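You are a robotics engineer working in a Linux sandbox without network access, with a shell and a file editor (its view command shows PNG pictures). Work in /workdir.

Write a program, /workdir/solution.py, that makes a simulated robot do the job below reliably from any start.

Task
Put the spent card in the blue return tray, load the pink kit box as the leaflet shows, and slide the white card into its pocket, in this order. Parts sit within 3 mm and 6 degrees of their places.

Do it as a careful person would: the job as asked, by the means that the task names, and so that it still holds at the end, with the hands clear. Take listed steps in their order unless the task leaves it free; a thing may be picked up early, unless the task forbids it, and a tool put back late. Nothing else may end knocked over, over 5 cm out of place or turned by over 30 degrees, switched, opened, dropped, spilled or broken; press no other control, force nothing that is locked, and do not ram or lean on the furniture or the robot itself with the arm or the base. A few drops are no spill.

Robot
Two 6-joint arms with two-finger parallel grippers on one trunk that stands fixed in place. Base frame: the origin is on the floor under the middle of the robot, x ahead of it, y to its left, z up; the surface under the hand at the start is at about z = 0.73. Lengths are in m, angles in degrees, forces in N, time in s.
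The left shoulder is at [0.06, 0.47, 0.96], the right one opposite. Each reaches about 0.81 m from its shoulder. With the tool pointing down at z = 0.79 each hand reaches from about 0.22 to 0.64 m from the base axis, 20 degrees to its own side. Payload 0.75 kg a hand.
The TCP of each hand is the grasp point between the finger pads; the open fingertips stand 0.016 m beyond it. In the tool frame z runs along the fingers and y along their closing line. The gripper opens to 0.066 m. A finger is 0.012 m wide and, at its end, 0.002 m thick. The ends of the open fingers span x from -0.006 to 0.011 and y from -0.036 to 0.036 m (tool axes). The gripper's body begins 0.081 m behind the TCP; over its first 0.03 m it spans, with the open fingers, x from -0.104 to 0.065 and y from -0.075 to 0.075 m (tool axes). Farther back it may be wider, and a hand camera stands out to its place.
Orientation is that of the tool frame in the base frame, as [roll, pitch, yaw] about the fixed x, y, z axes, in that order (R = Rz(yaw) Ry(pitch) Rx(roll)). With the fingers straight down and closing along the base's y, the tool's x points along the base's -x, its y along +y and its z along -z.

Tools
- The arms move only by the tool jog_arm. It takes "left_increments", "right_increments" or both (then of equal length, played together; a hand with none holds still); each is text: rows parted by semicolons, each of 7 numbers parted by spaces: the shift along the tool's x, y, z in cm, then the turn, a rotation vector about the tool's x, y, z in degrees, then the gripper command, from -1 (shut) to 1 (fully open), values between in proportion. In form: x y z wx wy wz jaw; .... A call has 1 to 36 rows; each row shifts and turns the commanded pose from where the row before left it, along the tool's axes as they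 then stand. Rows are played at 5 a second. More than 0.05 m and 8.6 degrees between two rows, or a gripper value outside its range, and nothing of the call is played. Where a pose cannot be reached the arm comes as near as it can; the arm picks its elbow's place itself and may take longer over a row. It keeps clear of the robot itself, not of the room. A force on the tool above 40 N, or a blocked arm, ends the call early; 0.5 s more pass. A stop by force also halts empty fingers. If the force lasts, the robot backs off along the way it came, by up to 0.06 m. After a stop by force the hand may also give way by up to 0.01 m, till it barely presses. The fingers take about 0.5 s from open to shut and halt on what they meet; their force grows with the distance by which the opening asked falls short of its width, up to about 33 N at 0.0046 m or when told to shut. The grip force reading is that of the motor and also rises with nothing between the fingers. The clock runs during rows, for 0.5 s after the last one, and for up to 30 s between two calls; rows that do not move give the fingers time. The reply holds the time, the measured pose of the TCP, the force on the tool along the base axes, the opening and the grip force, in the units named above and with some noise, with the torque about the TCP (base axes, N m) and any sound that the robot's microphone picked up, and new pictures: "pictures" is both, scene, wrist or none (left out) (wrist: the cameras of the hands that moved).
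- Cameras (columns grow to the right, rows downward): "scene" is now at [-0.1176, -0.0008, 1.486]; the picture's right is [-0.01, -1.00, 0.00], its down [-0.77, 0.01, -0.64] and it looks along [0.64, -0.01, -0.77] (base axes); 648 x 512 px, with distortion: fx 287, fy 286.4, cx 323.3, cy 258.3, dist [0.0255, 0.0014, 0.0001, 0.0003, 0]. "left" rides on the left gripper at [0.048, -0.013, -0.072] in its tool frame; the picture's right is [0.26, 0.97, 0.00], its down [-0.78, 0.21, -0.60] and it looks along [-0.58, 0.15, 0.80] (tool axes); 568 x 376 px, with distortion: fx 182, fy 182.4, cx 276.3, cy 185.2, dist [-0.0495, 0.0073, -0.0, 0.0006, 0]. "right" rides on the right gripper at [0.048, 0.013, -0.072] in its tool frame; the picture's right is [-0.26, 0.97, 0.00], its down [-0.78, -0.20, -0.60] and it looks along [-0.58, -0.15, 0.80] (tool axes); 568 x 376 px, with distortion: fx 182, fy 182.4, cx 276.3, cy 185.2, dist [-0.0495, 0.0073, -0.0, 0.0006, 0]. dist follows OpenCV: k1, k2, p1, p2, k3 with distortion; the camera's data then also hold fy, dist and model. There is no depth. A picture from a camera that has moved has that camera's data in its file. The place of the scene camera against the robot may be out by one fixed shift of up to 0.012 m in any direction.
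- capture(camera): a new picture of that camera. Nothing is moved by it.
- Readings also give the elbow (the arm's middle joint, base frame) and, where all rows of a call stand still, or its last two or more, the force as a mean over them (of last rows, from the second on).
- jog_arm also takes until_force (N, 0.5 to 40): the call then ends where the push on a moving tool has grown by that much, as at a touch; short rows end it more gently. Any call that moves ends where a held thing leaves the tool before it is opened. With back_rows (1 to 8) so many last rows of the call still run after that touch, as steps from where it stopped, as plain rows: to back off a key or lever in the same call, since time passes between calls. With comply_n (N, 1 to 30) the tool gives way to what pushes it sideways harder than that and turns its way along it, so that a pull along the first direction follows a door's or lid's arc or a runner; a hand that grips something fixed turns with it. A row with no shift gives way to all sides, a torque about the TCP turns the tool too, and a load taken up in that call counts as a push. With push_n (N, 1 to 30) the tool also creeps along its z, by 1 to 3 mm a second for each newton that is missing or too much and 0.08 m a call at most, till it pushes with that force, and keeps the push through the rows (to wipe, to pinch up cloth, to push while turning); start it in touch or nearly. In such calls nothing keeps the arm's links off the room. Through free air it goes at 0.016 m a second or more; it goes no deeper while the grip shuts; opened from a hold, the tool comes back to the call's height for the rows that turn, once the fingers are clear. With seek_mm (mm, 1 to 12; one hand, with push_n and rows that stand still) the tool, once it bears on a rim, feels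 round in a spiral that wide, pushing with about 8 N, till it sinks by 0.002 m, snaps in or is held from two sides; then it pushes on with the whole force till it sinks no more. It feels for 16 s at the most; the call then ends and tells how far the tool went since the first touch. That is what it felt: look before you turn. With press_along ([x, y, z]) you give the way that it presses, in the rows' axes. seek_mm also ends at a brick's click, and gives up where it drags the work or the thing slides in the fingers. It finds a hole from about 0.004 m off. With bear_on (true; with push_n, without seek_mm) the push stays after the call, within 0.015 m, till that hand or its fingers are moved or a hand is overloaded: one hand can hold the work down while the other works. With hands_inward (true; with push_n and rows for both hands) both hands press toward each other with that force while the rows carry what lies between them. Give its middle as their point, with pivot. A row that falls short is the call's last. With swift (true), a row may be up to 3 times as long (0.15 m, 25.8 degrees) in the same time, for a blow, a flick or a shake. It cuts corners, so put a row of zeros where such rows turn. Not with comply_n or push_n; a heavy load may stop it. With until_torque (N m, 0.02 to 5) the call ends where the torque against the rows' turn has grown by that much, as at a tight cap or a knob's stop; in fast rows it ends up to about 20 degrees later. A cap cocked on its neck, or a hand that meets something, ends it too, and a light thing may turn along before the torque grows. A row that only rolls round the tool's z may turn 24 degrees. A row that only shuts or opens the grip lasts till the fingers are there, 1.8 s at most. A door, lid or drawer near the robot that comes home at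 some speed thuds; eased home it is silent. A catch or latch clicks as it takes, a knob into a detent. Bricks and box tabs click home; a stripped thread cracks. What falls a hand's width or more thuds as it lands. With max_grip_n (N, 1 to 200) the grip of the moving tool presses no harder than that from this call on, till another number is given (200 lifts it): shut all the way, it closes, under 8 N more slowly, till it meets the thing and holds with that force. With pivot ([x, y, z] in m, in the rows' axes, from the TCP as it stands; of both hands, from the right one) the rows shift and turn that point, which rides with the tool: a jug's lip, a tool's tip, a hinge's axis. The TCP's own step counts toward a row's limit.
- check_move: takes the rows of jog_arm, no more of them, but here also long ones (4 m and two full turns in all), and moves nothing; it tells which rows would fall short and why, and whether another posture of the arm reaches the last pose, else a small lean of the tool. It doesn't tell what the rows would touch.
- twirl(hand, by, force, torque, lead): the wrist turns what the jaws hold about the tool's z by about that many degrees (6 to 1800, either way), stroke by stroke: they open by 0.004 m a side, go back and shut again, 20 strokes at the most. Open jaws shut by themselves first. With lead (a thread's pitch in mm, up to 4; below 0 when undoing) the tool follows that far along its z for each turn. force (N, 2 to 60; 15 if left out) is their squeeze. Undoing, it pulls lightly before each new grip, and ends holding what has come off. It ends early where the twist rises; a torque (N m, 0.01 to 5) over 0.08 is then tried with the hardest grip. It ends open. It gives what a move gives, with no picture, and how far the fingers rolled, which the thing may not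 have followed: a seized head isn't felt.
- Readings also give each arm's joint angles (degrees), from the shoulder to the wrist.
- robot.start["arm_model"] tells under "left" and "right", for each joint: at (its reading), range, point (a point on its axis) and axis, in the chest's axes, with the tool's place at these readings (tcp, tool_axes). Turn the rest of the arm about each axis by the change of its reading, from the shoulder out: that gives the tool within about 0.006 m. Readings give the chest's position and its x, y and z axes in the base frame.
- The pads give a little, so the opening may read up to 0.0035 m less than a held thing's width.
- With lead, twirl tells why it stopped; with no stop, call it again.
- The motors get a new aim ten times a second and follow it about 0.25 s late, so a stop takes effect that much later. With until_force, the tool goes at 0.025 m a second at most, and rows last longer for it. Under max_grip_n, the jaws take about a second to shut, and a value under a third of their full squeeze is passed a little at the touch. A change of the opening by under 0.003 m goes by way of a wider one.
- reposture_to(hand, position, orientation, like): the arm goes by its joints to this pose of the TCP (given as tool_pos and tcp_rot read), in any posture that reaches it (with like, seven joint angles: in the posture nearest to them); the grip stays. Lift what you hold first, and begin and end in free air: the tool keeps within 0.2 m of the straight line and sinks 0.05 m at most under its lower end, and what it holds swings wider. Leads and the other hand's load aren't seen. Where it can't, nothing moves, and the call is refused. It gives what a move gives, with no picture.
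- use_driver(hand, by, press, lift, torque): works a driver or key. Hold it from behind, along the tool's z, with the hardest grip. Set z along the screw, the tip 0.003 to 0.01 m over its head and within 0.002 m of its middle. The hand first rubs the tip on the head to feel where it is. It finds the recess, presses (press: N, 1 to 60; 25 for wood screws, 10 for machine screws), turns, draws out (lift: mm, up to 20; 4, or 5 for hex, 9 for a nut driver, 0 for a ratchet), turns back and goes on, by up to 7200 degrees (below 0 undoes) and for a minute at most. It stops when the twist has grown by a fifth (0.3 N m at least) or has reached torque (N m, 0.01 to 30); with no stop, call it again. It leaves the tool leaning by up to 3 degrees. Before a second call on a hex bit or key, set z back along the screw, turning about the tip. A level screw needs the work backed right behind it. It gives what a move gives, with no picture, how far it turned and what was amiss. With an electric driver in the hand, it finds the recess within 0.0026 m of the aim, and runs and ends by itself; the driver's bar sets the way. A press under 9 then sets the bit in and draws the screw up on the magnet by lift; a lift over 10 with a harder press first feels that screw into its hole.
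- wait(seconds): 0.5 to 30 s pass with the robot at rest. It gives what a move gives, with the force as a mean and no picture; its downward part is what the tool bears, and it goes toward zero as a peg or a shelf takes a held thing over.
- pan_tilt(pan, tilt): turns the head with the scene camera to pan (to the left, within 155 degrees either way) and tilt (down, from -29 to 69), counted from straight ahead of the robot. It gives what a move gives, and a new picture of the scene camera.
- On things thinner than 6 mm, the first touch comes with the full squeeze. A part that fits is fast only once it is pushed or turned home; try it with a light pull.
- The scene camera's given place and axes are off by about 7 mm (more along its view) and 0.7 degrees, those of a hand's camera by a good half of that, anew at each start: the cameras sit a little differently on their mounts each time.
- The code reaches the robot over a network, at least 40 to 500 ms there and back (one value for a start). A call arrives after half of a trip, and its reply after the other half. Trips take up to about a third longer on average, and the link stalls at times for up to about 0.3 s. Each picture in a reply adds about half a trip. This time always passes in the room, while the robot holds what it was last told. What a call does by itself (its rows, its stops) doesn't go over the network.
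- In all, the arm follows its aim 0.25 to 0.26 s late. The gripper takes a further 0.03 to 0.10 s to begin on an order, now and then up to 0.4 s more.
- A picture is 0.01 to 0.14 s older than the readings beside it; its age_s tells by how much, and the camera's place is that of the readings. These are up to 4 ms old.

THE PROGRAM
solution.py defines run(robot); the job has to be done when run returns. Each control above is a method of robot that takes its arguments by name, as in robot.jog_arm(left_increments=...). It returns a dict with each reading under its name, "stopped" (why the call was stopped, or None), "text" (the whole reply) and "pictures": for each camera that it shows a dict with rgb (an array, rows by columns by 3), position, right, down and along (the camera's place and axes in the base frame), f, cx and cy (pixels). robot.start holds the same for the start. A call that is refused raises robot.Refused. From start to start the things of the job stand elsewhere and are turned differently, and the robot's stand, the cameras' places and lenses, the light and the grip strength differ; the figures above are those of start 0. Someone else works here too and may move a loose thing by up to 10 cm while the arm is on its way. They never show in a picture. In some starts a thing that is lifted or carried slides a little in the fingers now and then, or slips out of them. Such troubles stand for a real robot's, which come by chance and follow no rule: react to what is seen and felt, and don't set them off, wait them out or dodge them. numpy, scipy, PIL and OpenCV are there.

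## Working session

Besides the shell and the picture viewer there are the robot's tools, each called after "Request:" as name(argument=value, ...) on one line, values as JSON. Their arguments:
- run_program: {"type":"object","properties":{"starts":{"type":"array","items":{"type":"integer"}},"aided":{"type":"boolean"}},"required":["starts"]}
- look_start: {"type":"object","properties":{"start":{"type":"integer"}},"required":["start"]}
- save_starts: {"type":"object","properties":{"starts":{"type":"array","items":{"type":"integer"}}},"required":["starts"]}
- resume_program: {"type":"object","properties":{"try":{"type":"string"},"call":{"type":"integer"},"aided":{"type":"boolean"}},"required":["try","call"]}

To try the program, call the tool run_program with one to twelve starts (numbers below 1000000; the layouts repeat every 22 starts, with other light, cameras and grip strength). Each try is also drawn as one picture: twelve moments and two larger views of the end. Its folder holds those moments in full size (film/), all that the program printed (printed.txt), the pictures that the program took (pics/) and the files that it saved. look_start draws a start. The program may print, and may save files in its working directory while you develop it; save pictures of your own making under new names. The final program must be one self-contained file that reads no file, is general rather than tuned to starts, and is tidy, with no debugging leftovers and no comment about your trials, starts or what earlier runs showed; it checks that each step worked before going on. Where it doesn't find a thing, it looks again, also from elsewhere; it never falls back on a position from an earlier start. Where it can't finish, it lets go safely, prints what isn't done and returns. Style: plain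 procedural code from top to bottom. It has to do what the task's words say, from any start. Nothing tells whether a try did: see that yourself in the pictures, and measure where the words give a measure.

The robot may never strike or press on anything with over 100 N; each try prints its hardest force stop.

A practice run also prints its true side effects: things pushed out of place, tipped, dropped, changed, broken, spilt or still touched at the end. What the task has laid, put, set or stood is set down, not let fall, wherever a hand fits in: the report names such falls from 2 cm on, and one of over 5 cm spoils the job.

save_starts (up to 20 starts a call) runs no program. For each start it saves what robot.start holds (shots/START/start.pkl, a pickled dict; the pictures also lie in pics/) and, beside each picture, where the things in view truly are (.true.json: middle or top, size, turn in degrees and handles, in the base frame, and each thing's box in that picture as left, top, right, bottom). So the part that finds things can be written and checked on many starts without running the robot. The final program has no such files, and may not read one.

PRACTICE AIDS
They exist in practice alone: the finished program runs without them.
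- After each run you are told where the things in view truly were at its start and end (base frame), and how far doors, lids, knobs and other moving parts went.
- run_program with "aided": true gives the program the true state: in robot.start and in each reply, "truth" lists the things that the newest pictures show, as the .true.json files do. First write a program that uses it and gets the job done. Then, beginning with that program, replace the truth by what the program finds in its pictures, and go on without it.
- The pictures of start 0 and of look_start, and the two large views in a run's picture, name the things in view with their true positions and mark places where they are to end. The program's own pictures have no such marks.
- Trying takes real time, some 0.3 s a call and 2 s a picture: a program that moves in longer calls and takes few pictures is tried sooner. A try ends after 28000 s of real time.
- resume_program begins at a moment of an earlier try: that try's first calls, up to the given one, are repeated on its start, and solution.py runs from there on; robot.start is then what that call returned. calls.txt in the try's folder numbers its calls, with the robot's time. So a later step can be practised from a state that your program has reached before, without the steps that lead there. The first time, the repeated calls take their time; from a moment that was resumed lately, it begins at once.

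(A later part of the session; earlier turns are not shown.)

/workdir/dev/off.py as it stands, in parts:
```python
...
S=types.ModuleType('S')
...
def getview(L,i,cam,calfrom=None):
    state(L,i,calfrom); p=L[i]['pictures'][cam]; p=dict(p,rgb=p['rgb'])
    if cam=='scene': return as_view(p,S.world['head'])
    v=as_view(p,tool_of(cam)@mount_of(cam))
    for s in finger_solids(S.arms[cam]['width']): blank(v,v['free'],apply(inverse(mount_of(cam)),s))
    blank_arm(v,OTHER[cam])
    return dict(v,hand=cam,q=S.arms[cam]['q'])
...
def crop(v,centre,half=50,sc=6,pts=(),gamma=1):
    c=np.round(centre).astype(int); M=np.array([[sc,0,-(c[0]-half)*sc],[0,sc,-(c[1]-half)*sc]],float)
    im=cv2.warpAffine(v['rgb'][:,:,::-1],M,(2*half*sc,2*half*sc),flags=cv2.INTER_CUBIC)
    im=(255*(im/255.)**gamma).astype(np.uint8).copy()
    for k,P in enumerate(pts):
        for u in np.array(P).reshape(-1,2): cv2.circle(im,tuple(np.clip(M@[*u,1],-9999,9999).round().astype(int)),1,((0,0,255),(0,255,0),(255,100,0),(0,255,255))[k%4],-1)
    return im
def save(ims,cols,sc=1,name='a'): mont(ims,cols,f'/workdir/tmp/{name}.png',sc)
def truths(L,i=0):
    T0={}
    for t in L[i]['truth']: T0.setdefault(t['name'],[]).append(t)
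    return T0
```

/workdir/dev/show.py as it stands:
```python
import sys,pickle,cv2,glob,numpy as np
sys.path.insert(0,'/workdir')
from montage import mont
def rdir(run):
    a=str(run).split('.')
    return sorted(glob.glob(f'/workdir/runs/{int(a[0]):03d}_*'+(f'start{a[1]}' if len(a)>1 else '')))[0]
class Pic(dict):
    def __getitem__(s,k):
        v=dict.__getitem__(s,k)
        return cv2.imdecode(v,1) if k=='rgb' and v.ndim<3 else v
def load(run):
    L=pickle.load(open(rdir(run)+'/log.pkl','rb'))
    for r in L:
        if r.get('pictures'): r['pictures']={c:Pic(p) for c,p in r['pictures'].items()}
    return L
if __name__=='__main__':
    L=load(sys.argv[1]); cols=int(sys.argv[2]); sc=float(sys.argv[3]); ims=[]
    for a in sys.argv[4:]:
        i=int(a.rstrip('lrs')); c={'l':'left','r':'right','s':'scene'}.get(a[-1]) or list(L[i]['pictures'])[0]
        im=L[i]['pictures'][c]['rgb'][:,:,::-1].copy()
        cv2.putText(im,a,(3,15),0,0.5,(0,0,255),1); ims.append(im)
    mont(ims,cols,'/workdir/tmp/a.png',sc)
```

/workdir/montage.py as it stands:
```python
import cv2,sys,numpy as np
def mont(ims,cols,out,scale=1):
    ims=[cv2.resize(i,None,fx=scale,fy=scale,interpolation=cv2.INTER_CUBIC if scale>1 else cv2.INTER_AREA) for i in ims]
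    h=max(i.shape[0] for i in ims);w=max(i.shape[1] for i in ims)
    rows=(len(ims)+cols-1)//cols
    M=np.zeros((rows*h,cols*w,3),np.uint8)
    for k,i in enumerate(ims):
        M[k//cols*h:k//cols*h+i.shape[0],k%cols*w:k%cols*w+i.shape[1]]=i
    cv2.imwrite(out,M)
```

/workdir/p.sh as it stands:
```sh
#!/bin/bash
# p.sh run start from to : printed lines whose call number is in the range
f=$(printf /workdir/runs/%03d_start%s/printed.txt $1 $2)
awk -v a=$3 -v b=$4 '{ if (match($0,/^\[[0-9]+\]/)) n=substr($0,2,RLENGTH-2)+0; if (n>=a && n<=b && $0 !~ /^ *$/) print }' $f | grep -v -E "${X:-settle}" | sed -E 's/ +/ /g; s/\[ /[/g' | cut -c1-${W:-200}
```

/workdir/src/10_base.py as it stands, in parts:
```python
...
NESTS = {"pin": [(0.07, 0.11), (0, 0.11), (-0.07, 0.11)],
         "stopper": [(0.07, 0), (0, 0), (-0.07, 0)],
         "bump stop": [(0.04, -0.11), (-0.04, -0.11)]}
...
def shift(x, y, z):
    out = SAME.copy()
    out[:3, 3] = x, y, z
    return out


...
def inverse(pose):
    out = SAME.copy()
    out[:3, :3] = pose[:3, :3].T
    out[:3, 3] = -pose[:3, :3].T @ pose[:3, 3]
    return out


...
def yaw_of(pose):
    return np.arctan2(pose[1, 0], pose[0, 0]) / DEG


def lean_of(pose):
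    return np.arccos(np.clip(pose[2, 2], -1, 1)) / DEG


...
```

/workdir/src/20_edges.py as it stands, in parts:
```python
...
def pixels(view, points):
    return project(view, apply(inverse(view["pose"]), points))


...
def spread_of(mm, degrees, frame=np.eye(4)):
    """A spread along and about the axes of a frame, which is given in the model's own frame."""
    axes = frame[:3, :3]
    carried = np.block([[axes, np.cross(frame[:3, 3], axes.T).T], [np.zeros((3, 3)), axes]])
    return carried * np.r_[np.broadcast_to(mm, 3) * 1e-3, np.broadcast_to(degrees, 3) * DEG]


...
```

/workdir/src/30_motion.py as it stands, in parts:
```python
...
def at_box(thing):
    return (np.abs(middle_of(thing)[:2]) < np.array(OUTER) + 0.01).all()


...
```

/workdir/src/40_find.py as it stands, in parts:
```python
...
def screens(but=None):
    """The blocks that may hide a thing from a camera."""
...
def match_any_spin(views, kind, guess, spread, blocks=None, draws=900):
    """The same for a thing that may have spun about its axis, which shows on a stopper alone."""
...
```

```bash
cd /workdir && X="settle|steer|part\?|stage|stand|plate" W=170 ./p.sh 21 69 409 421 | grep -v PLAN | head -50
```

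```text
[409] locate bump stop (-115.4 -476.5 -0.5 | yaw -0.0 lean 0.0) moved [-2.96 -24.46 -0.54 0. -0. -0. ] 78 0.08 0.10 ('nobox', 3) 
Setback: the bump stop is not where it was.
[409] SETBACK 920.0
[409] truth [([-227, -220, 0], -131.0, 0), ([-75, -402, 4], -45.0, 0)]
[417] fallen? bump stop 0.59 (-78.7 -398.7 2.0 | yaw 0.0 lean 0.0) 0.67 251 (-78.1 -401.3 4.1 | yaw 0.0 lean 0.0)
[417] fallen? bump stop 0.50 (-86.8 -394.7 37.4 | yaw 120.0 lean 135.0) 0.65 176 (-82.3 -398.5 35.5 | yaw 120.3 lean 150.0)
[417] fallen? bump stop 0.48 (-90.3 -395.6 37.4 | yaw 150.0 lean 135.0) 0.61 178 (-83.2 -399.1 35.3 | yaw 149.6 lean 149.0)
[417] fallen? bump stop 0.47 (-90.3 -404.4 37.4 | yaw -150.0 lean 135.0) 0.61 174 (-83.0 -399.6 40.7 | yaw -150.1 lean 159.1)
[421] fallen? bump stop 0.61 (-77.4 -400.0 2.0 | yaw 0.0 lean 0.0) 0.70 146 (-77.9 -399.9 1.4 | yaw -0.0 lean 0.0)
[421] fallen? bump stop 0.42 (-84.0 -399.4 37.4 | yaw 150.0 lean 135.0) 0.76 106 (-82.2 -400.2 35.8 | yaw 150.6 lean 154.9)
[421] fallen? bump stop 0.42 (-84.0 -403.1 37.4 | yaw -150.0 lean 135.0) 0.83 98 (-82.9 -400.4 37.8 | yaw -151.5 lean 158.1)
[421] fallen? bump stop 0.41 (-83.1 -395.9 37.4 | yaw 120.0 lean 135.0) 0.82 106 (-82.0 -399.5 36.4 | yaw 121.2 lean 157.8)
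[421] fallen? bump stop 0.37 (-83.1 -404.1 37.4 | yaw -120.0 lean 135.0) 0.72 103 (-81.5 -401.3 41.2 | yaw -120.5 lean 160.6)
[421] truth [([-227, -220, 0], -131.0, 0), ([-75, -402, 4], -45.0, 0)]
```

```bash
cd /workdir && for f in runs/0{13,14,15,16,17,18,19,20,21}_*/printed.txt; do awk -v f=$f '/PLAN/{p=$0} /held thing left/{ if (p ~ /divider|card/) print f, substr(p,1,200), "\n    ", substr($0,1,70)}' $f; done; cat dev/drops.py | head -30
```

```text
runs/014_start5/printed.txt [70] PLAN divider (0.0 -55.0 74.0 | yaw 0.0 lean 0.0) -18.0 ('left', 0.003, '(-176.7 331.5 100.6 | yaw -151.3 lean 141.2)', '->', 'goal', '(0.0 -55.0 74.0 | yaw 0.0 lean 0.0)') 
     <run_path>.Trouble: the left arm stopped: stopped in row 9 (left hand)
import sys,glob,pickle,os,numpy as np
lo=int(sys.argv[1])
for d in sorted(glob.glob('/workdir/runs/*')):
    if int(os.path.basename(d)[:3])<lo or not os.path.exists(d+'/log.pkl'): continue
    try: L=pickle.load(open(d+'/log.pkl','rb'))
    except Exception as e: continue
    ev=[]; n=0; prev=None
    for i,r in enumerate(L):
        held=[t for t in r.get('things',[]) if t['at']=='hand']
        k=(held[0]['kind'],held[0]['hand']) if held else None
        if k and k!=prev: n+=1
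        prev=k
        txt=r.get('text','')
        if 'left the tool' in txt or 'thud' in txt: ev.append('%d %s %s%s'%(i,k,r['tag'][12:26],' thud'*('thud' in txt)))
    print(os.path.basename(d),'carries',n,ev)
```

```bash
cd /workdir && python3 dev/drops.py 10 | cut -c1-400
```

```text
010_start4 carries 1 []
011_start4 carries 5 []
012_start1 carries 0 []
012_start16 carries 0 []
012_start18 carries 0 []
012_start19 carries 0 []
012_start5 carries 0 []
012_start9 carries 0 []
013_start0 carries 6 []
013_start13 carries 11 ["292 ('bump stop', 'right') travel<hover<p thud"]
013_start3 carries 1 []
013_start4 carries 6 []
013_start6 carries 7 ["223 ('stopper', 'left') travel<hover<p thud"]
013_start8 carries 2 ["95 ('pin', 'right') travel<hover<p thud"]
014_start1 carries 4 []
014_start4 carries 5 []
014_start5 carries 2 ["81 ('divider', 'left') travel<hover<p"]
014_start6 carries 3 ["91 ('divider', 'right') t_go<take<fill thud"]
015_start28 carries 13 []
015_start38 carries 9 ["215 ('stopper', 'left') travel<hover<p", "240 ('stopper', 'left') travel<hover<p", "263 ('stopper', 'right') glide<lower<pu thud", "265 ('stopper', 'right') ke_stock<achie"]
015_start40 carries 14 []
015_start41 carries 23 []
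016_start28 carries 0 []
017_start28 carries 0 []
018_start44 carries 14 []
018_start45 carries 14 []
018_start47 carries 17 []
018_start49 carries 1 ["69 ('spent card', 'right') glide<rise<tak thud"]
018_start50 carries 11 ["158 ('pin', 'right') glide<settle<l", "374 ('stopper', 'right') travel<hover<p thud", '375 None d<follow<trave thud']
018_start53 carries 22 ["445 ('bump stop', 'right') travel<hover<p"]
018_start57 carries 14 []
018_start60 carries 15 []
018_start62 carries 18 ["261 ('stopper', 'right') glide<rise<tak"]
018_start63 carries 21 []
019_start45 carries 0 []
020_start44 carries 0 []
020_start63 carries 0 []
021_start66 carries 19 ["96 ('pin', 'right') travel<hover<p", "254 ('stopper', 'right') travel<hover<p", "409 ('stopper', 'right') tempt<take_sto"]
021_start68 carries 15 ["246 ('stopper', 'right') travel<hover<p"]
021_start69 carries 19 ["216 ('stopper', 'left') travel<hover<p", "456 ('bump stop', 'right') travel<hover<p"]
021_start71 carries 16 []
021_start74 carries 13 []
021_start76 carries 16 ["192 ('stopper', 'left') travel<hover<p"]
021_start79 carries 1 []
021_start82 carries 15 []
021_start84 carries 17 []
021_start85 carries 6 []
022_start84 carries 0 []
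```

```bash
cd /workdir && X="settle|steer|part\?|stand|plate" W=220 ./p.sh 21 76 325 362 | sed -E 's/moved \[[^]]*\]//'; python3 - <<'E'
import pickle
L=pickle.load(open('/workdir/runs/021_start76/log.pkl','rb'))
last=None
for i in range(280,len(L)):
    s=[(t['centre'],t['tilt']) for t in L[i].get('truth',[]) if 'bump' in t['name']]
    if s!=last and len(s)==2 and (i>345 or i<320): print(i,L[i]['tag'][:50],s); last=s
E
```

```text
[327] locate bump stop (-240.3 -426.8 21.3 | yaw -0.2 lean 1.5)  64 0.94 0.79 ('nobox', 0) w 38.3
[327] PLAN bump stop (-240.3 -426.8 21.3 | yaw -0.2 lean 1.5) -3.0 right carry [0.28 0.21 20.61] (-37.7 -107.9 128.7 | yaw -140.1 lean 178.7) -> goal (-40.0 -110.0 100.0 | yaw 0.0 lean 0.0)
[330] locate bump stop (-40.1 -111.3 135.2 | yaw 30.1 lean 1.0)  65 0.80 0.71 (127, 0.73) w 38.3
[331] stage 0 [-0.16 0.58 1.98] [-2.1, -1.8, 0.5] el 57 lag [-0.65 0.1 0.43 0.21]
[332] locate bump stop (-40.0 -109.7 113.4 | yaw 30.2 lean 0.6)  64 0.77 0.68 (89, 0.76) w 38.3
[334] stage 1 [0.11 1.5 3.89] [-4.6, -4.0, 6.4] el 57 lag [-0.65 0.1 0.43 0.21]
[335] locate bump stop (-42.8 -109.8 105.0 | yaw 29.8 lean 4.3)  66 0.70 0.63 (80, 0.83) w 38.3
[335] SNAG [-2.75 0.17 5.97]
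[340] locate bump stop (-38.2 -108.4 124.1 | yaw 30.5 lean 3.4)  85 0.77 0.73 (253, 0.93) w 38.3
[341] stage 0 [-0.47 0.68 -1.1 ] [-5.8, -5.3, -1.1] el 62 lag [-0.61 -0.38 0.85 0.42]
[343] locate bump stop (-42.0 -110.2 111.5 | yaw 30.0 lean 0.7)  81 0.67 0.64 (240, 0.93) w 38.3
[346] stage 1 [0.96 0.93 5.12] [-5.5, -3.8, 10.3] el 62 lag [-0.6 -0.29 0.85 0.42]
[348] locate bump stop (-37.5 -108.6 103.6 | yaw 29.9 lean 2.5)  67 0.69 0.72 (243, 0.92) w 38.3
[348] SNAG [2.49 1.36 4.64]
[349] stage 0 [-0.19 -0.03 -1.62] [5.9, 4.4, -4.1] el 62 lag [-0.59 -0.24 0.85 0.42]
[351] locate bump stop (-38.2 -109.8 110.6 | yaw 29.9 lean 2.8)  82 0.84 0.72 (239, 0.92) w 38.3
[353] stage 1 [0.87 0.05 3.15] [-10.4, -7.4, 6.1] el 62 lag [-0.59 -0.24 0.85 0.42]
[355] locate bump stop (-38.6 -110.5 102.7 | yaw 30.0 lean 1.9)  50 0.86 0.72 (242, 0.92) w 38.3
[359] locate bump stop (-41.6 -109.9 95.2 | yaw 30.0 lean 4.0)  95 0.67 0.67 (253, 0.93) 
[359] truth [([40, -109, 94], 119.0, 0), ([-42, -110, 93], -73.0, 15)]
[359] PLAN divider (18.3 385.8 8.2 | yaw 12.0 lean 0.1) -22.7 left take [-110. 0. 66.] (-88.5 362.9 82.9 | yaw -168.0 lean 164.1) -> hand (-170.5 0.2 270.0 | yaw 89.6 lean 0.0)
280 hand_view<look<close_in<take<advance<attempt<achie [([0.593, -0.437, 0.753], 0), ([0.284, -0.43, 0.753], 0)]
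304 play<grip<take<advance<attempt<achieve [([0.593, -0.438, 0.753], 0), ([0.284, -0.43, 0.753], 0)]
305 play<follow<glide<rise<take<advance<attempt<achiev [([0.591, -0.438, 0.771], 1), ([0.284, -0.43, 0.753], 0)]
307 play<follow<travel<hover<put<advance<attempt<achie [([0.56, -0.107, 0.887], 0), ([0.284, -0.43, 0.753], 0)]
309 play<follow<steer<descend<lower<put<advance<attemp [([0.563, -0.108, 0.869], 1), ([0.284, -0.43, 0.753], 0)]
310 play<follow<steer<descend<lower<put<advance<attemp [([0.561, -0.11, 0.863], 1), ([0.284, -0.43, 0.753], 0)]
312 play<follow<steer<settle<lower<put<advance<attempt [([0.563, -0.107, 0.868], 1), ([0.284, -0.43, 0.753], 0)]
313 play<follow<steer<settle<lower<put<advance<attempt [([0.56, -0.11, 0.861], 2), ([0.284, -0.43, 0.753], 0)]
314 play<follow<steer<settle<lower<put<advance<attempt [([0.562, -0.109, 0.865], 2), ([0.284, -0.43, 0.753], 0)]
315 play<follow<steer<descend<lower<put<advance<attemp [([0.561, -0.108, 0.85], 2), ([0.284, -0.43, 0.753], 0)]
317 play<grip<open_and_withdraw<put<advance<attempt<ac [([0.56, -0.109, 0.847], 0), ([0.284, -0.43, 0.753], 0)]
346 play<follow<steer<descend<lower<put<advance<attemp [([0.56, -0.109, 0.847], 0), ([0.482, -0.108, 0.857], 4)]
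349 play<follow<steer<descend<lower<put<advance<attemp [([0.56, -0.109, 0.847], 0), ([0.481, -0.109, 0.863], 4)]
350 hand_view<look<check_hold<lower<put<advance<attemp [([0.56, -0.109, 0.847], 0), ([0.481, -0.109, 0.864], 4)]
352 play<follow<steer<descend<lower<put<advance<attemp [([0.56, -0.109, 0.847], 0), ([0.482, -0.11, 0.856], 4)]
353 play<follow<steer<descend<lower<put<advance<attemp [([0.56, -0.109, 0.847], 0), ([0.482, -0.109, 0.855], 4)]
356 play<grip<open_and_withdraw<put<advance<attempt<ac [([0.56, -0.109, 0.847], 0), ([0.478, -0.11, 0.851], 15)]
428 hand_view<look<check_hold<lower<put<advance<attemp [([0.56, -0.109, 0.847], 0), ([0.478, -0.109, 0.851], 14)]
507 play<follow<glide<steer<descend<lower<put<advance< [([0.56, -0.109, 0.847], 0), ([0.478, -0.109, 0.851], 13)]
510 head_view<look<check_hold<lower<put<advance<attemp [([0.56, -0.109, 0.847], 0), ([0.478, -0.109, 0.85], 13)]
515 head_view<look<check_hold<lower<put<advance<attemp [([0.56, -0.109, 0.847], 0), ([0.478, -0.109, 0.85], 12)]
520 play<grip<open_and_withdraw<put<advance<attempt<ac [([0.56, -0.109, 0.847], 0), ([0.479, -0.109, 0.85], 12)]
```

```bash
cd /workdir && cat > dev/ev4.py <<'E'
# seated check: narrow against broad prior on all views taken after letting go at a goal
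import sys; sys.path.insert(0,'/workdir/dev')
from off import *
for s in sys.argv[1:]:
    L=load(s); T=truths(L); c=T['spent card'][0]; B=np.array(c['centre'])*[1,1,0]+[.152,0,.73]
    i=0
    while i<len(L):
        r=L[i]
        if r['call']=='capture' and r['tag'].startswith('hand_view<look<<listcomp><put') or (r['call']=='capture' and r['tag'].startswith('hand_view<look<put')):
            ids=[i]
            while L[i+1]['call']=='capture' and L[i+1]['tag']==r['tag']: i+=1; ids.append(i)
            views=[getview(L,k,list(L[k]['pictures'])[0]) for k in ids]
            cand=[t for t in S.things if t['at']=='rest' and t['kind'] in NESTS and at_box(t) and t['pose'][2,3]<0.1]
            if cand:
                t=cand[-1]; n={'pin':'flanged pin','stopper':'hex stopper'}.get(t['kind'],t['kind'])
                tr=min([x for x in L[i]['truth'] if x['name']==n],key=lambda x:np.linalg.norm(np.array(x['centre'])-B-t['pose'][:3,3]))
                out=[]
                for sp in (spread_of((1,1,3),(1.5,1.5,.5)),spread_of((1.5,1.5,3),(7,7,3),shift(0,0,.008))):
                    f=match_any_spin(views,t['kind'],t['pose'],sp,screens(t)); m=inverse(t['pose'])@f['pose']
                    out.append('z %4.1f lean %4.1f spin %4.1f cl %.2f n %d'%(m[2,3]*1e3,lean_of(m),yaw_of(m),f['clear'],f['seen']))
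                print(s,i,t['kind'][:4],len(views),'true tilt',tr['tilt'],('yaw %d'%(tr['yaw']%60-30)) if t['kind']=='stopper' else '','|',' | '.join(out),flush=True)
        i+=1
E
export OPENBLAS_NUM_THREADS=1; (python3 dev/ev4.py 21.76 21.69 21.66 21.68 > tmp/o1.txt &  python3 dev/ev4.py 21.71 21.74 21.82 21.84 > tmp/o2.txt; wait); cat tmp/o1.txt tmp/o2.txt
```

```text
21.76 124 pin 1 true tilt 0  | z  0.7 lean  0.7 spin -0.0 cl 0.70 n 92 | z  2.2 lean  3.6 spin -0.0 cl 0.74 n 96
21.76 144 pin 1 true tilt 0  | z  0.6 lean  0.1 spin -0.0 cl 0.61 n 85 | z  0.7 lean  0.4 spin -0.0 cl 0.61 n 85
21.76 183 pin 1 true tilt 0  | z -1.8 lean  3.0 spin -0.0 cl 0.71 n 84 | z -3.2 lean  6.0 spin  0.0 cl 0.70 n 84
21.76 256 stop 2 true tilt 0 yaw 1 | z  1.5 lean  1.0 spin -1.6 cl 0.59 n 144 | z  1.5 lean  1.2 spin -1.3 cl 0.59 n 144
21.76 276 stop 1 true tilt 0 yaw 0 | z  1.5 lean  1.2 spin -1.2 cl 0.73 n 80 | z  1.2 lean  1.7 spin -1.1 cl 0.74 n 80
21.76 297 stop 1 true tilt 0 yaw 0 | z  1.1 lean  1.5 spin  0.1 cl 0.76 n 71 | z  0.7 lean  2.0 spin  0.1 cl 0.74 n 75
21.69 125 pin 1 true tilt 0  | z -1.5 lean  2.0 spin -0.0 cl 0.73 n 86 | z -2.6 lean  5.1 spin -0.0 cl 0.76 n 88
21.69 165 pin 1 true tilt 0  | z -2.4 lean  2.8 spin  0.0 cl 0.78 n 86 | z -2.6 lean  4.8 spin  0.0 cl 0.78 n 88
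21.69 207 pin 1 true tilt 0  | z -0.9 lean  1.3 spin  0.0 cl 0.80 n 90 | z -0.8 lean  2.2 spin  0.0 cl 0.80 n 90
21.69 295 stop 2 true tilt 0 yaw 6 | z  0.9 lean  0.9 spin  3.8 cl 0.60 n 167 | z  1.0 lean  1.1 spin  5.2 cl 0.60 n 165
21.69 318 stop 1 true tilt 0 yaw 0 | z  2.2 lean  0.6 spin  0.7 cl 0.68 n 85 | z  2.2 lean  0.4 spin  1.0 cl 0.68 n 85
21.69 407 stop 1 true tilt 0 yaw 3 | z -0.1 lean  1.0 spin  2.2 cl 0.72 n 84 | z -0.1 lean  1.4 spin  2.2 cl 0.73 n 84
21.69 441 bump 1 true tilt 0  | z -6.0 lean  0.7 spin  0.0 cl 0.57 n 64 | z -6.3 lean  1.5 spin  0.0 cl 0.56 n 64
21.66 152 pin 1 true tilt 0  | z  1.3 lean  1.2 spin  0.0 cl 0.68 n 94 | z  3.0 lean  4.7 spin -0.1 cl 0.62 n 114
21.66 192 pin 1 true tilt 0  | z  0.3 lean  0.7 spin -0.0 cl 0.71 n 84 | z  0.3 lean  1.1 spin -0.0 cl 0.71 n 84
21.66 244 pin 2 true tilt 0  | z  2.1 lean  1.3 spin  0.0 cl 0.69 n 128 | z  2.3 lean  2.4 spin  0.0 cl 0.71 n 133
21.66 301 stop 2 true tilt 0 yaw 1 | z  0.2 lean  1.4 spin  0.7 cl 0.50 n 170 | z  0.2 lean  3.3 spin  1.2 cl 0.52 n 167
21.66 397 stop 2 true tilt 0 yaw 1 | z  1.7 lean  0.6 spin  1.3 cl 0.50 n 134 | z  1.8 lean  4.1 spin -1.9 cl 0.52 n 130
21.66 457 stop 2 true tilt 0 yaw 0 | z  2.5 lean  0.6 spin  1.3 cl 0.59 n 155 | z  2.2 lean  2.0 spin  2.2 cl 0.59 n 154
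21.68 179 pin 2 true tilt 0  | z  0.3 lean  0.5 spin -0.0 cl 0.64 n 180 | z  0.3 lean  0.5 spin  0.0 cl 0.64 n 180
21.68 202 pin 1 true tilt 0  | z -0.0 lean  0.9 spin -0.0 cl 0.75 n 96 | z -0.1 lean  1.4 spin -0.0 cl 0.75 n 96
21.68 234 stop 2 true tilt 0 yaw 0 | z  0.2 lean  0.5 spin -1.0 cl 0.59 n 168 | z  0.0 lean  1.9 spin -0.5 cl 0.61 n 168
21.68 295 stop 2 true tilt 0 yaw 0 | z  0.4 lean  1.8 spin -1.3 cl 0.67 n 163 | z  0.6 lean  3.1 spin -2.1 cl 0.68 n 162
21.68 317 stop 1 true tilt 0 yaw 0 | z  0.6 lean  1.6 spin  1.2 cl 0.61 n 86 | z  0.6 lean  2.0 spin  0.8 cl 0.63 n 85
21.68 338 bump 1 true tilt 0  | z -7.2 lean  0.7 spin  0.0 cl 0.78 n 62 | z -6.9 lean  1.1 spin  0.1 cl 0.78 n 62
21.68 356 bump 1 true tilt 0  | z -8.0 lean  0.7 spin  0.0 cl 0.78 n 57 | z -7.9 lean  2.1 spin -0.1 cl 0.77 n 57
21.71 104 pin 1 true tilt 0  | z -0.2 lean  0.3 spin -0.0 cl 0.73 n 94 | z -0.5 lean  0.9 spin  0.0 cl 0.70 n 93
21.71 145 pin 1 true tilt 0  | z  0.6 lean  1.1 spin  0.0 cl 0.73 n 90 | z -1.8 lean  5.5 spin -0.0 cl 0.72 n 92
21.71 185 pin 1 true tilt 0  | z -1.4 lean  0.6 spin  0.0 cl 0.64 n 84 | z -1.6 lean  1.1 spin  0.0 cl 0.64 n 84
21.71 219 stop 2 true tilt 0 yaw 0 | z  0.7 lean  2.2 spin -0.4 cl 0.61 n 159 | z  0.6 lean  2.9 spin  0.3 cl 0.60 n 161
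21.71 280 stop 2 true tilt 0 yaw 0 | z  0.9 lean  0.4 spin -0.2 cl 0.62 n 167 | z  0.9 lean  1.3 spin -2.5 cl 0.62 n 167
21.71 320 stop 1 true tilt 0 yaw -1 | z  1.0 lean  0.5 spin -0.0 cl 0.68 n 82 | z  1.1 lean  1.4 spin -1.8 cl 0.68 n 82
21.71 340 bump 1 true tilt 0  | z  0.5 lean  0.6 spin  0.0 cl 0.69 n 66 | z  0.1 lean  1.0 spin -0.0 cl 0.69 n 66
21.74 108 pin 1 true tilt 0  | z  0.2 lean  0.6 spin  0.0 cl 0.60 n 87 | z  0.3 lean  3.4 spin  0.1 cl 0.57 n 87
21.74 131 pin 1 true tilt 0  | z  0.6 lean  0.8 spin -0.0 cl 0.62 n 84 | z  0.4 lean  1.0 spin -0.0 cl 0.63 n 84
21.74 185 stop 2 true tilt 0 yaw 0 | z  1.9 lean  0.6 spin -0.0 cl 0.57 n 140 | z  1.8 lean  0.9 spin  0.2 cl 0.58 n 138
21.74 235 stop 2 true tilt 0 yaw 1 | z  1.9 lean  1.5 spin -0.3 cl 0.61 n 133 | z  1.9 lean  2.0 spin -0.7 cl 0.61 n 132
21.74 258 stop 1 true tilt 0 yaw -1 | z  0.4 lean  1.4 spin -0.3 cl 0.79 n 71 | z  0.2 lean  2.1 spin -0.6 cl 0.78 n 72
21.74 291 bump 2 true tilt 0  | z -6.3 lean  1.0 spin -0.0 cl 0.70 n 131 | z -6.2 lean  1.6 spin  0.0 cl 0.69 n 130
21.82 106 pin 1 true tilt 0  | z  0.2 lean  0.1 spin -0.0 cl 0.79 n 94 | z  0.0 lean  0.9 spin  0.0 cl 0.78 n 94
21.82 144 pin 1 true tilt 0  | z -0.6 lean  0.6 spin  0.0 cl 0.75 n 86 | z -3.4 lean  5.3 spin  0.1 cl 0.72 n 86
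21.82 217 stop 2 true tilt 0 yaw 0 | z  0.6 lean  0.1 spin -0.7 cl 0.69 n 160 | z  0.5 lean  0.6 spin -0.6 cl 0.70 n 159
21.82 238 stop 1 true tilt 0 yaw -1 | z  0.7 lean  1.6 spin -3.1 cl 0.62 n 83 | z  1.0 lean  2.7 spin -2.1 cl 0.64 n 83
21.82 310 stop 2 true tilt 0 yaw 0 | z  2.3 lean  1.1 spin -0.5 cl 0.60 n 142 | z  2.3 lean  1.5 spin -0.3 cl 0.60 n 141
21.82 352 bump 1 true tilt 0  | z -2.1 lean  1.2 spin -0.0 cl 0.71 n 52 | z -2.0 lean  2.4 spin -0.0 cl 0.73 n 52
21.84 126 pin 1 true tilt 0  | z  0.3 lean  1.7 spin  0.0 cl 0.54 n 87 | z  0.3 lean  2.7 spin  0.0 cl 0.55 n 87
21.84 166 pin 1 true tilt 0  | z  0.5 lean  0.6 spin -0.0 cl 0.63 n 85 | z  0.4 lean  0.8 spin  0.0 cl 0.64 n 85
21.84 209 pin 1 true tilt 0  | z -3.6 lean  3.2 spin -0.0 cl 0.70 n 84 | z -4.1 lean  5.9 spin -0.1 cl 0.67 n 84
21.84 244 stop 2 true tilt 0 yaw 1 | z -0.2 lean  1.9 spin  0.2 cl 0.58 n 167 | z -0.1 lean  3.0 spin  0.3 cl 0.59 n 165
21.84 285 stop 1 true tilt 0 yaw 0 | z  1.2 lean  1.3 spin  1.4 cl 0.74 n 81 | z  1.2 lean  1.8 spin  1.6 cl 0.75 n 81
```

```bash
cd /workdir && sed -i "s/and t\['pose'\]\[2,3\]<0.1\]/and t['pose'][2,3]<0.103 and t['kind']=='bump stop']/; s/t=cand\[-1\];/t=cand[-1]; t['pose'][2,3]=0.094;/" dev/ev4.py; export OPENBLAS_NUM_THREADS=1; (python3 dev/ev4.py 21.76 21.69 21.66 21.68 18.44 18.45 18.47> tmp/o1.txt &  python3 dev/ev4.py 21.71 21.74 21.82 21.84 18.53 18.57 18.60 > tmp/o2.txt; wait); cat tmp/o1.txt tmp/o2.txt; cat > dev/v1.py <<'E'
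import sys; sys.path.insert(0,'/workdir/dev')
from off import *
L=load('21.76'); ims=[]
for k in (358,359):
    v=getview(L,k,list(L[k]['pictures'])[0]); ims.append(crop(v,pixels(v,np.array([[-.04,-.11,.115]]))[0],45,5))
save(ims,2)
E
python3 dev/v1.py
```

```text
21.76 319 bump 1 true tilt 0  | z -1.9 lean  0.8 spin -0.0 cl 0.72 n 62 | z -1.5 lean  1.8 spin  0.0 cl 0.74 n 62
21.76 359 bump 2 true tilt 15  | z  1.1 lean  4.0 spin  0.0 cl 0.67 n 95 | z  1.3 lean 11.0 spin  0.3 cl 0.80 n 86
21.69 441 bump 1 true tilt 0  | z -0.5 lean  0.1 spin  0.0 cl 0.57 n 64 | z -0.8 lean  0.8 spin  0.0 cl 0.58 n 64
21.66 480 bump 1 true tilt 0  | z -1.0 lean  1.3 spin -0.0 cl 0.65 n 66 | z -0.9 lean  1.3 spin -0.0 cl 0.65 n 66
21.66 499 bump 1 true tilt 0  | z -0.2 lean  0.4 spin -0.0 cl 0.72 n 60 | z -0.9 lean  1.9 spin  0.0 cl 0.74 n 60
21.68 338 bump 1 true tilt 0  | z -1.7 lean  0.7 spin  0.0 cl 0.79 n 62 | z -1.7 lean  0.9 spin  0.0 cl 0.79 n 62
21.68 356 bump 1 true tilt 0  | z -2.7 lean  0.9 spin  0.0 cl 0.79 n 56 | z -2.8 lean  2.2 spin  0.0 cl 0.81 n 56
18.45 460 bump 1 true tilt 0  | z -1.4 lean  0.3 spin  0.0 cl 0.58 n 66 | z -1.4 lean  0.3 spin  0.0 cl 0.58 n 66
18.45 486 bump 1 true tilt 0  | z -1.4 lean  1.0 spin -0.0 cl 0.75 n 60 | z -1.3 lean  1.2 spin  0.0 cl 0.74 n 60
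18.47 356 bump 1 true tilt 0  | z  0.6 lean  0.6 spin  0.0 cl 0.49 n 66 | z -1.1 lean  3.0 spin -0.0 cl 0.54 n 63
18.47 379 bump 1 true tilt 0  | z -0.8 lean  1.2 spin  0.0 cl 0.78 n 62 | z -1.2 lean  2.1 spin -0.0 cl 0.76 n 62
21.71 340 bump 1 true tilt 0  | z  0.2 lean  0.5 spin  0.0 cl 0.68 n 66 | z  0.0 lean  1.0 spin -0.0 cl 0.69 n 66
21.71 361 bump 1 true tilt 0  | z -0.5 lean  0.3 spin  0.0 cl 0.56 n 62 | z  1.5 lean 15.3 spin  0.9 cl 0.61 n 56
21.74 291 bump 2 true tilt 0  | z -0.4 lean  0.8 spin -0.0 cl 0.70 n 131 | z -0.3 lean  1.4 spin  0.0 cl 0.69 n 131
21.74 313 bump 1 true tilt 0  | z -3.3 lean  1.7 spin  0.0 cl 0.92 n 56 | z -3.1 lean  2.6 spin  0.0 cl 0.92 n 56
21.82 330 bump 1 true tilt 0  | z -0.8 lean  0.3 spin  0.0 cl 0.68 n 66 | z -0.7 lean  0.4 spin  0.0 cl 0.68 n 66
21.82 352 bump 1 true tilt 0  | z -2.1 lean  1.2 spin -0.0 cl 0.71 n 52 | z -2.0 lean  2.4 spin -0.0 cl 0.73 n 52
21.84 418 bump 2 true tilt 0  | z  0.2 lean  0.5 spin  0.0 cl 0.66 n 140 | z  0.2 lean  0.4 spin -0.0 cl 0.66 n 140
21.84 508 bump 1 true tilt 17  | z  2.4 lean  1.1 spin  0.0 cl 0.66 n 63 | z  4.7 lean  7.9 spin -0.1 cl 0.80 n 62
18.53 483 bump 1 true tilt 0  | z -0.2 lean  0.8 spin -0.0 cl 0.60 n 65 | z -0.0 lean  1.2 spin -0.0 cl 0.58 n 66
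18.53 677 bump 1 true tilt 0  | z -2.7 lean  0.9 spin  0.0 cl 0.67 n 45 | z -2.7 lean  4.9 spin  0.1 cl 0.76 n 40
18.57 293 bump 1 true tilt 0  | z -0.2 lean  0.5 spin  0.0 cl 0.67 n 68 | z -0.2 lean  0.6 spin  0.0 cl 0.67 n 68
18.57 316 bump 1 true tilt 0  | z -1.6 lean  1.0 spin -0.0 cl 0.77 n 62 | z -1.7 lean  1.1 spin  0.0 cl 0.77 n 62
18.60 327 bump 1 true tilt 0  | z  0.1 lean  0.7 spin -0.0 cl 0.76 n 68 | z  0.3 lean  0.9 spin -0.0 cl 0.76 n 68
18.60 356 bump 1 true tilt 13  | z -0.9 lean  3.4 spin -0.0 cl 0.70 n 50 | z -1.1 lean 10.7 spin -0.4 cl 0.85 n 50
```

View /workdir/tmp/a.png

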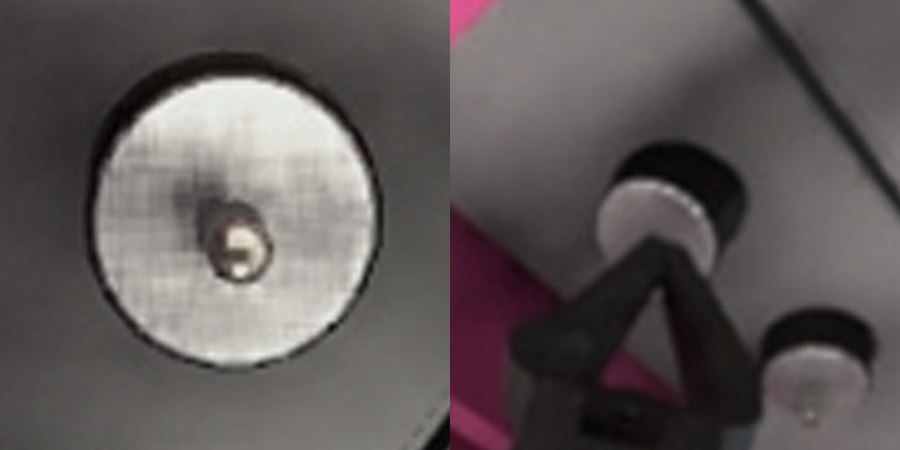

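```bash
cd /workdir && cat > dev/final.py <<'E'
# last true state of each thing in an aided run, against its place
import sys,glob,pickle,numpy as np
for d in sorted(sum([glob.glob('/workdir/runs/%03d_*'%int(a)) for a in sys.argv[1:]],[])):
    try: L=pickle.load(open(d+'/log.pkl','rb'))
    except Exception: continue
    T0=L[0].get('truth')
    if not T0: continue
    B=np.array([t for t in T0 if t['name']=='spent card'][0]['centre'])*[1,1,0]+[.152,0,.73]
    b0=np.array([t for t in T0 if t['name']=='kit box'][0]['centre']); last={}; box=None
    for r in L:
        for t in r.get('truth',[]):
            if t['name']=='kit box': box=t
        for n in ('flanged pin','hex stopper','bump stop','divider','order card'):
            ts=[t for t in r.get('truth',[]) if t['name']==n]
            if len(ts)>={'flanged pin':3,'hex stopper':3,'order card':1}.get(n,2): last[n]=ts
    print(d[-11:],'box',np.round((np.array(box['centre'])-b0)*1e3)[:2],box['yaw'],' '.join(n[:3]+':'+','.join('%d/%d'%(round(t['centre'][2]*1e3),t['tilt'])+('/%d'%(t['yaw']%60-30) if 'hex' in n else '') for t in ts) for n,ts in last.items()))
E
python3 dev/final.py 15 18 21;  X="settle|steer|part\?|stand|plate" W=220 ./p.sh 21 84 495 509 | sed -E 's/moved \[[^]]*\]//'
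```

```text
015_start28 box [1. 0.] -90.0 fla:849/0,849/0,849/0 hex:844/0/0,844/0/1,844/0/1 bum:847/0,847/0 div:852/0,852/0 ord:907/5
015_start38 box [2. 0.] -90.0 fla:849/0,849/0,849/0 hex:747/0/-19,743/94/3,13/94/-29 bum:755/6,753/0 div:786/0,786/0 ord:775/1
015_start40 box [15. -1.] -90.0 fla:849/0,849/0,849/0 hex:844/0/0,747/0/18,844/0/-1 bum:753/0,753/0 div:786/0,786/0 ord:775/1
015_start41 box [ 2. -1.] -91.0 fla:849/0,849/0,849/0 hex:844/0/-1,844/0/-1,844/0/-2 bum:847/0,847/0 div:852/0,852/0 ord:907/4
018_start44 box [-8. -2.] -90.0 fla:849/0,849/0,849/0 hex:844/0/0,747/0/1,844/74/-8 bum:753/0,753/0 div:786/0,786/0 ord:775/1
018_start45 box [6. 0.] -89.0 fla:849/0,849/0,849/0 hex:844/0/0,844/0/0,844/0/0 bum:847/0,847/0 div:852/0,852/0 ord:968/13
018_start47 box [1. 1.] -90.0 fla:849/0,849/0,849/0 hex:844/0/-2,844/0/4,844/0/1 bum:847/0,847/0 div:852/0,852/0 ord:907/5
018_start49 box [1. 0.] -90.0 fla:755/0,755/0,755/0 hex:747/0/24,751/0/20,747/0/-5 bum:757/0,753/0 div:786/0,786/0 ord:775/1
018_start50 box [2. 1.] -90.0 fla:849/0,849/0,849/0 hex:17/0/9,844/0/0,844/0/-3 bum:757/0,753/0 div:786/0,786/0 ord:775/1
018_start53 box [-1.  0.] -89.0 fla:849/0,849/0,849/0 hex:844/0/0,844/0/0,844/0/1 bum:847/0,847/0 div:852/0,852/0 ord:907/4
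018_start57 box [1. 0.] -90.0 fla:849/0,849/0,849/0 hex:849/25/-8,844/0/0,844/0/-1 bum:847/0,847/0 div:786/0,856/67 ord:775/1
018_start60 box [2. 1.] -90.0 fla:849/0,849/0,849/0 hex:844/0/-3,844/0/-3,844/0/1 bum:847/0,847/0 div:852/0,852/0 ord:907/5
018_start62 box [ 3. -1.] -90.0 fla:849/0,849/0,849/0 hex:844/0/1,844/0/1,849/25/18 bum:847/0,847/0 div:852/0,852/0 ord:775/0
018_start63 box [4. 0.] -91.0 fla:849/0,849/0,849/0 hex:751/0/-1,747/0/6,844/0/0 bum:757/0,753/0 div:786/0,786/0 ord:775/1
021_start66 box [3. 2.] -90.0 fla:849/0,849/0,849/0 hex:844/0/0,844/0/1,844/0/1 bum:847/0,847/0 div:852/0,852/0 ord:907/5
021_start68 box [1. 1.] -90.0 fla:849/0,849/0,849/0 hex:844/0/0,844/0/0,844/0/0 bum:847/0,847/0 div:852/0,852/0 ord:907/4
021_start69 box [1. 0.] -90.0 fla:849/0,849/0,849/0 hex:844/0/3,844/0/6,844/0/0 bum:847/0,856/90 div:786/0,786/0 ord:775/1
021_start71 box [0. 0.] -90.0 fla:849/0,849/0,849/0 hex:844/0/1,844/0/0,844/0/-1 bum:847/0,847/0 div:852/0,852/0 ord:907/4
[495] SETBACK 897.2
[495] truth [([39, -111, 94], -91.0, 0), ([-43, -111, 119], 43.0, 1)]
[497] locate bump stop (-43.2 -110.7 121.0 | yaw -40.4 lean 1.7)  55 0.89 0.86 (81, 0.64) w 6.9
[497] PLAN bump stop (-43.2 -110.7 121.0 | yaw -40.4 lean 1.7) -11.3 right carry [-0.01 1.37 39.54] (-43.5 -112.4 147.9 | yaw -140.2 lean 154.4) -> goal (-40.0 -110.0 100.0 | yaw -0.2 lean 7.0)
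[499] locate bump stop (-40.8 -109.9 123.6 | yaw -39.9 lean 6.2)  55 0.85 0.86 (88, 0.67) w 6.9
[500] stage 0 [0.25 -1.34 -3.59] [-9.0, -7.8, -1.9] el 40 lag [-0.54 -0.55 1. 0.88]
[501] locate bump stop (-42.8 -112.3 109.6 | yaw -40.3 lean 2.1)  56 0.53 0.78 (80, 0.71) w 6.9
[504] stage 1 [0.17 0.7 3.29] [-3.3, -2.4, 7.8] el 51 lag [-0.53 -0.45 0.93 0.84]
[505] locate bump stop (-38.6 -108.6 101.9 | yaw -39.7 lean 8.4)  40 0.88 0.86 (76, 0.76) w 6.9
[508] locate bump stop (-41.4 -110.4 92.8 | yaw -40.0 lean 2.4)  65 0.47 0.66 (113, 0.84) 
[508] truth [([40, -110, 94], -91.0, 0), ([-43, -112, 93], 44.0, 17)]
[508] PLAN divider (-35.7 376.6 8.2 | yaw 30.5 lean 0.0) -38.7 left take [-95. 0. 80.] (-120.7 326.5 96.0 | yaw -149.5 lean 134.0) -> goal (0.0 -55.0 90.0 | yaw 0.0 lean 0.0)Traceback (most recent call last):
  File "/workdir/dev/final.py", line 9, in <module>
    b0=np.array([t for t in T0 if t['name']=='kit box'][0]['centre']); last={}; box=None
                ~~~~~~~~~~~~~~~~~~~~~~~~~~~~~~~~~~~~~~~^^^
IndexError: list index out of range
```

```bash
cd /workdir && sed -i "s/b0=np.array(\[t for t in T0 if t\['name'\]=='kit box'\]\[0\]\['centre'\])/b0=B-[.0055,0,0]/" dev/final.py; python3 dev/final.py 21 | tail -6; python3 - <<'E'
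import pickle
for run,a in (('021_start84',503),('018_start60',350)):
  L=pickle.load(open('/workdir/runs/%s/log.pkl'%run,'rb'))
  last=None
  for i in range(a,len(L)):
    s=[(t['centre'],t['tilt']) for t in L[i].get('truth',[]) if 'bump' in t['name']]
    if s!=last and len(s)==2: print(i,L[i]['tag'][:40],s[1] if s[1][0][0]<s[0][0][0] else s[0]); last=s
E
```

```text
021_start74 box [2. 2.] -90.0 fla:849/0,849/0,849/0 hex:844/0/1,844/0/0,844/0/-1 bum:847/0,847/0 div:852/0,852/0 ord:907/4
021_start76 box [1. 1.] -90.0 fla:849/0,849/0,849/0 hex:844/0/0,844/0/0,844/0/1 bum:847/0,850/12 div:852/0,852/0 ord:907/4
021_start79 box [0. 0.] -90.0 fla:755/0,755/0,755/0 hex:747/0/-5,747/0/24,747/0/-26 bum:753/0,757/0 div:786/0,786/0 ord:775/1
021_start82 box [ 2. -2.] -90.0 fla:849/0,849/0,849/0 hex:844/0/0,844/0/0,844/0/0 bum:847/0,847/0 div:852/0,852/0 ord:907/4
021_start84 box [7. 0.] -90.0 fla:849/0,849/0,849/0 hex:844/0/1,844/0/0,844/0/0 bum:847/0,847/0 div:852/0,852/0 ord:907/5
021_start85 box [-10.   3.] -90.0 fla:755/0,849/0,849/0 hex:747/0/-22,747/0/6,751/0/-7 bum:757/0,753/0 div:786/0,786/0 ord:775/1
503 play<follow<steer<descend<lower<put<adva ([0.579, -0.06, 0.854], 10)
504 play<follow<steer<descend<lower<put<adva ([0.58, -0.06, 0.854], 9)
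506 play<grip<open_and_withdraw<put<advance< ([0.577, -0.062, 0.851], 17)
677 hand_view<look<check_hold<lower<put<adva ([0.577, -0.062, 0.851], 16)
697 play<follow<steer<descend<lower<put<adva ([0.577, -0.062, 0.851], 16)
701 play<follow<glide<steer<descend<lower<pu ([0.578, -0.062, 0.851], 16)
713 play<follow<glide<lower<put<advance<atte ([0.578, -0.062, 0.851], 15)
752 play<follow<glide<steer<settle<lower<put ([0.578, -0.062, 0.851], 14)
759 play<follow<steer<descend<lower<put<adva ([0.578, -0.061, 0.851], 14)
762 head_view<look<check_hold<lower<put<adva ([0.577, -0.061, 0.851], 14)
767 play<grip<open_and_withdraw<put<advance< ([0.586, -0.059, 0.847], 0)
350 play<follow<glide<settle<lower<put<advan ([0.483, -0.009, 0.872], 3)
351 play<follow<glide<descend<lower<put<adva ([0.484, -0.009, 0.86], 3)
352 play<follow<glide<descend<lower<put<adva ([0.482, -0.01, 0.856], 3)
354 play<grip<open_and_withdraw<put<advance< ([0.482, -0.006, 0.851], 13)
398 play<follow<glide<descend<lower<put<adva ([0.482, -0.006, 0.85], 13)
400 hand_view<look<check_hold<lower<put<adva ([0.482, -0.006, 0.85], 12)
401 head_view<look<check_hold<lower<put<adva ([0.482, -0.007, 0.85], 12)
403 play<follow<glide<descend<lower<put<adva ([0.482, -0.007, 0.85], 11)
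407 play<grip<open_and_withdraw<put<advance< ([0.482, -0.011, 0.847], 0)
```

```bash
cd /workdir && X="part\?|stand|plate" W=200 ./p.sh 21 82 462 500 | sed -E 's/moved \[[^]]*\]//'; python3 - <<'E'
import pickle
L=pickle.load(open('/workdir/runs/021_start82/log.pkl','rb'))
last=None
for i in list(range(472,486))+list(range(535,553)):
    s=[(t['centre'],t['tilt'],t['yaw'],t['foot_top_z']) for t in L[i].get('truth',[]) if 'order' in t['name']]
    if s!=last and s: print(i,L[i]['tag'][:40],s); last=s
print([t for t in L[0]['truth'] if 'spent' in t['name']])
E
```

```text
[462] locate white card (77.4 307.7 52.5 | yaw 25.7 lean 2.5)  69 0.79 0.58 ('nobox', 0) w 0.0
[462] PLAN white card (77.4 307.7 52.5 | yaw 25.7 lean 2.5) -0.1 left carry [1.5 0.07 61.36] (-155.5 -4.8 209.2 | yaw 91.0 lean 176.4) -> goal (-152.0 0.0 140.0 | yaw 90.0 lean 3.0)
[468] locate white card (-153.6 3.2 219.6 | yaw -89.5 lean 2.7)  197 0.84 0.66 (99, 0.79) w 0.0
[468] steer tilt 3.6 el 63
[469] stage 0 [-0.81 1. -0.22 -0.85 1. 0.07] [5.6, -8.5, 1.6] el 70 lag [-0.39 -0.23 0.48 0.51]
[472] locate white card (-157.8 0.6 195.4 | yaw -90.6 lean 3.5)  183 0.82 0.72 (118, 0.97) w 0.0
[472] settle [-0.87 0.62 -1.58 1.27 0.6 -3.58]
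[472] steer tilt 0.3 el 70
[473] stage 1 [-0.8 0.08 -1.66 0.08 0.07 -2.21] [0.4, 0.8, 1.1] el 70 lag [-0.33 -0.22 0.48 0.51]
[476] locate white card (-158.2 1.1 187.7 | yaw -89.8 lean 3.0)  177 0.76 0.68 (128, 0.96) w 0.0
[476] settle [0.12 1.15 -3.14 -0.48 1.15 -1.46]
[476] steer tilt 0.2 el 70
[477] settle [0.1 -0.96 0.54 0.45 -0.96 -0.07]
[477] steer tilt 1.6 el 70
[478] stage 2 [-1.33 -0.74 -3.4 -0.92 -0.74 -3.24] [-5.6, 7.0, -2.1] el 70 lag [-0.17 -0.24 0.59 0.71]
[481] locate white card (-151.1 -0.4 178.0 | yaw -90.0 lean 2.7)  184 0.76 0.71 (124, 0.97) w 0.0
[481] steer tilt 1.2 el 70
[482] stage 3 [0.99 2.59 -1.47 1.05 2.58 0.11] [0.0, 1.6, 9.3] el 72 lag [-0.17 -0.24 0.61 0.72]
[485] locate white card (-150.8 -2.3 167.6 | yaw -90.3 lean 4.6)  176 0.81 0.69 (119, 0.97) w 0.0
[485] SNAG [-1.38 -1.99 7.61 -0.28 -2.61 -8.51]
[485] steer far tilt 5.8 el 72
[486] stage 1 [0.97 -0.78 1.81 0.43 -0.78 0.51] [-4.5, 7.4, -2.2] el 67 lag [-0.31 -0.26 0.62 0.75]
[489] locate white card (-155.3 0.3 190.8 | yaw -89.5 lean 5.1)  188 0.78 0.72 (124, 0.98) w 0.0
[489] settle [3.62 0.28 0.81 1.85 0.28 0.86]
[489] steer tilt 1.4 el 67
[490] settle [0.57 -1.26 0.13 1.08 -1.26 -0.17]
[490] steer tilt 1.5 el 67
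[491] settle [-0.81 -1.31 0.09 -0.2 -1.31 0.3 ]
[491] steer tilt 1.7 el 67
[492] settle [-0.74 -1.25 -0.5 0.44 -1.26 0.2 ]
[492] steer tilt 2.0 el 65
[493] stage 2 [-0.87 -1.69 1.91 -0.6 -1.69 0.51] [-3.4, 3.6, -0.1] el 65 lag [-0.29 -0.26 0.56 0.63]
[496] locate white card (-151.0 -2.8 182.5 | yaw -90.1 lean 2.9)  188 0.78 0.74 (121, 0.97) w 0.0
[496] steer tilt 1.3 el 65
[497] stage 3 [0.58 0.81 1.43 -0.58 0.81 0.98] [0.5, 1.2, 8.2] el 67 lag [-0.4 -0.27 0.54 0.62]
[500] locate white card (-151.0 -2.1 169.3 | yaw -90.1 lean 3.9)  181 0.77 0.70 (115, 0.96) w 0.0
[500] SNAG [-1.14 -1.91 7.59 -0.79 -2.29 -4.99]
[500] steer tilt 4.5 el 67
472 head_view<look<check_hold<lower<put<adva [([0.362, 0.097, 0.964], 4, -90.0, [0.927, 1.002])]
473 play<follow<steer<descend<lower<put<adva [([0.362, 0.096, 0.957], 3, -89.0, [0.918, 0.995])]
474 hand_view<look<check_hold<lower<put<adva [([0.361, 0.096, 0.957], 3, -89.0, [0.918, 0.995])]
476 head_view<look<check_hold<lower<put<adva [([0.361, 0.096, 0.956], 3, -89.0, [0.918, 0.995])]
477 play<follow<steer<settle<lower<put<advan [([0.362, 0.095, 0.96], 4, -89.0, [0.922, 0.997])]
478 play<follow<glide<steer<descend<lower<pu [([0.369, 0.095, 0.947], 3, -90.0, [0.909, 0.985])]
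482 play<follow<glide<steer<descend<lower<pu [([0.37, 0.096, 0.937], 4, -90.0, [0.893, 0.981])]
535 play<follow<glide<steer<settle<lower<put [([0.364, 0.098, 0.955], 3, -89.0, [0.917, 0.994])]
536 play<follow<steer<descend<lower<put<adva [([0.369, 0.096, 0.95], 3, -90.0, [0.911, 0.989])]
537 play<follow<steer<descend<lower<put<adva [([0.369, 0.096, 0.948], 3, -90.0, [0.908, 0.987])]
538 hand_view<look<check_hold<lower<put<adva [([0.369, 0.097, 0.948], 3, -90.0, [0.908, 0.987])]
541 play<follow<glide<steer<descend<lower<pu [([0.369, 0.097, 0.937], 3, -90.0, [0.898, 0.975])]
545 play<follow<glide<steer<descend<lower<pu [([0.369, 0.098, 0.908], 2, -90.0, [0.87, 0.947])]
549 play<grip<open_and_withdraw<put<advance< [([0.368, 0.098, 0.907], 5, -90.0, [0.87, 0.944])]
550 play<follow<glide<open_and_withdraw<put< [([0.368, 0.098, 0.907], 4, -90.0, [0.87, 0.944])]
[{'name': 'spent card', 'centre': [0.368, 0.1, 0.907], 'size': [0.21, 0.001, 0.074], 'yaw': -90.0, 'tilt': 2, 'foot_top_z': [0.87, 0.944]}]
```

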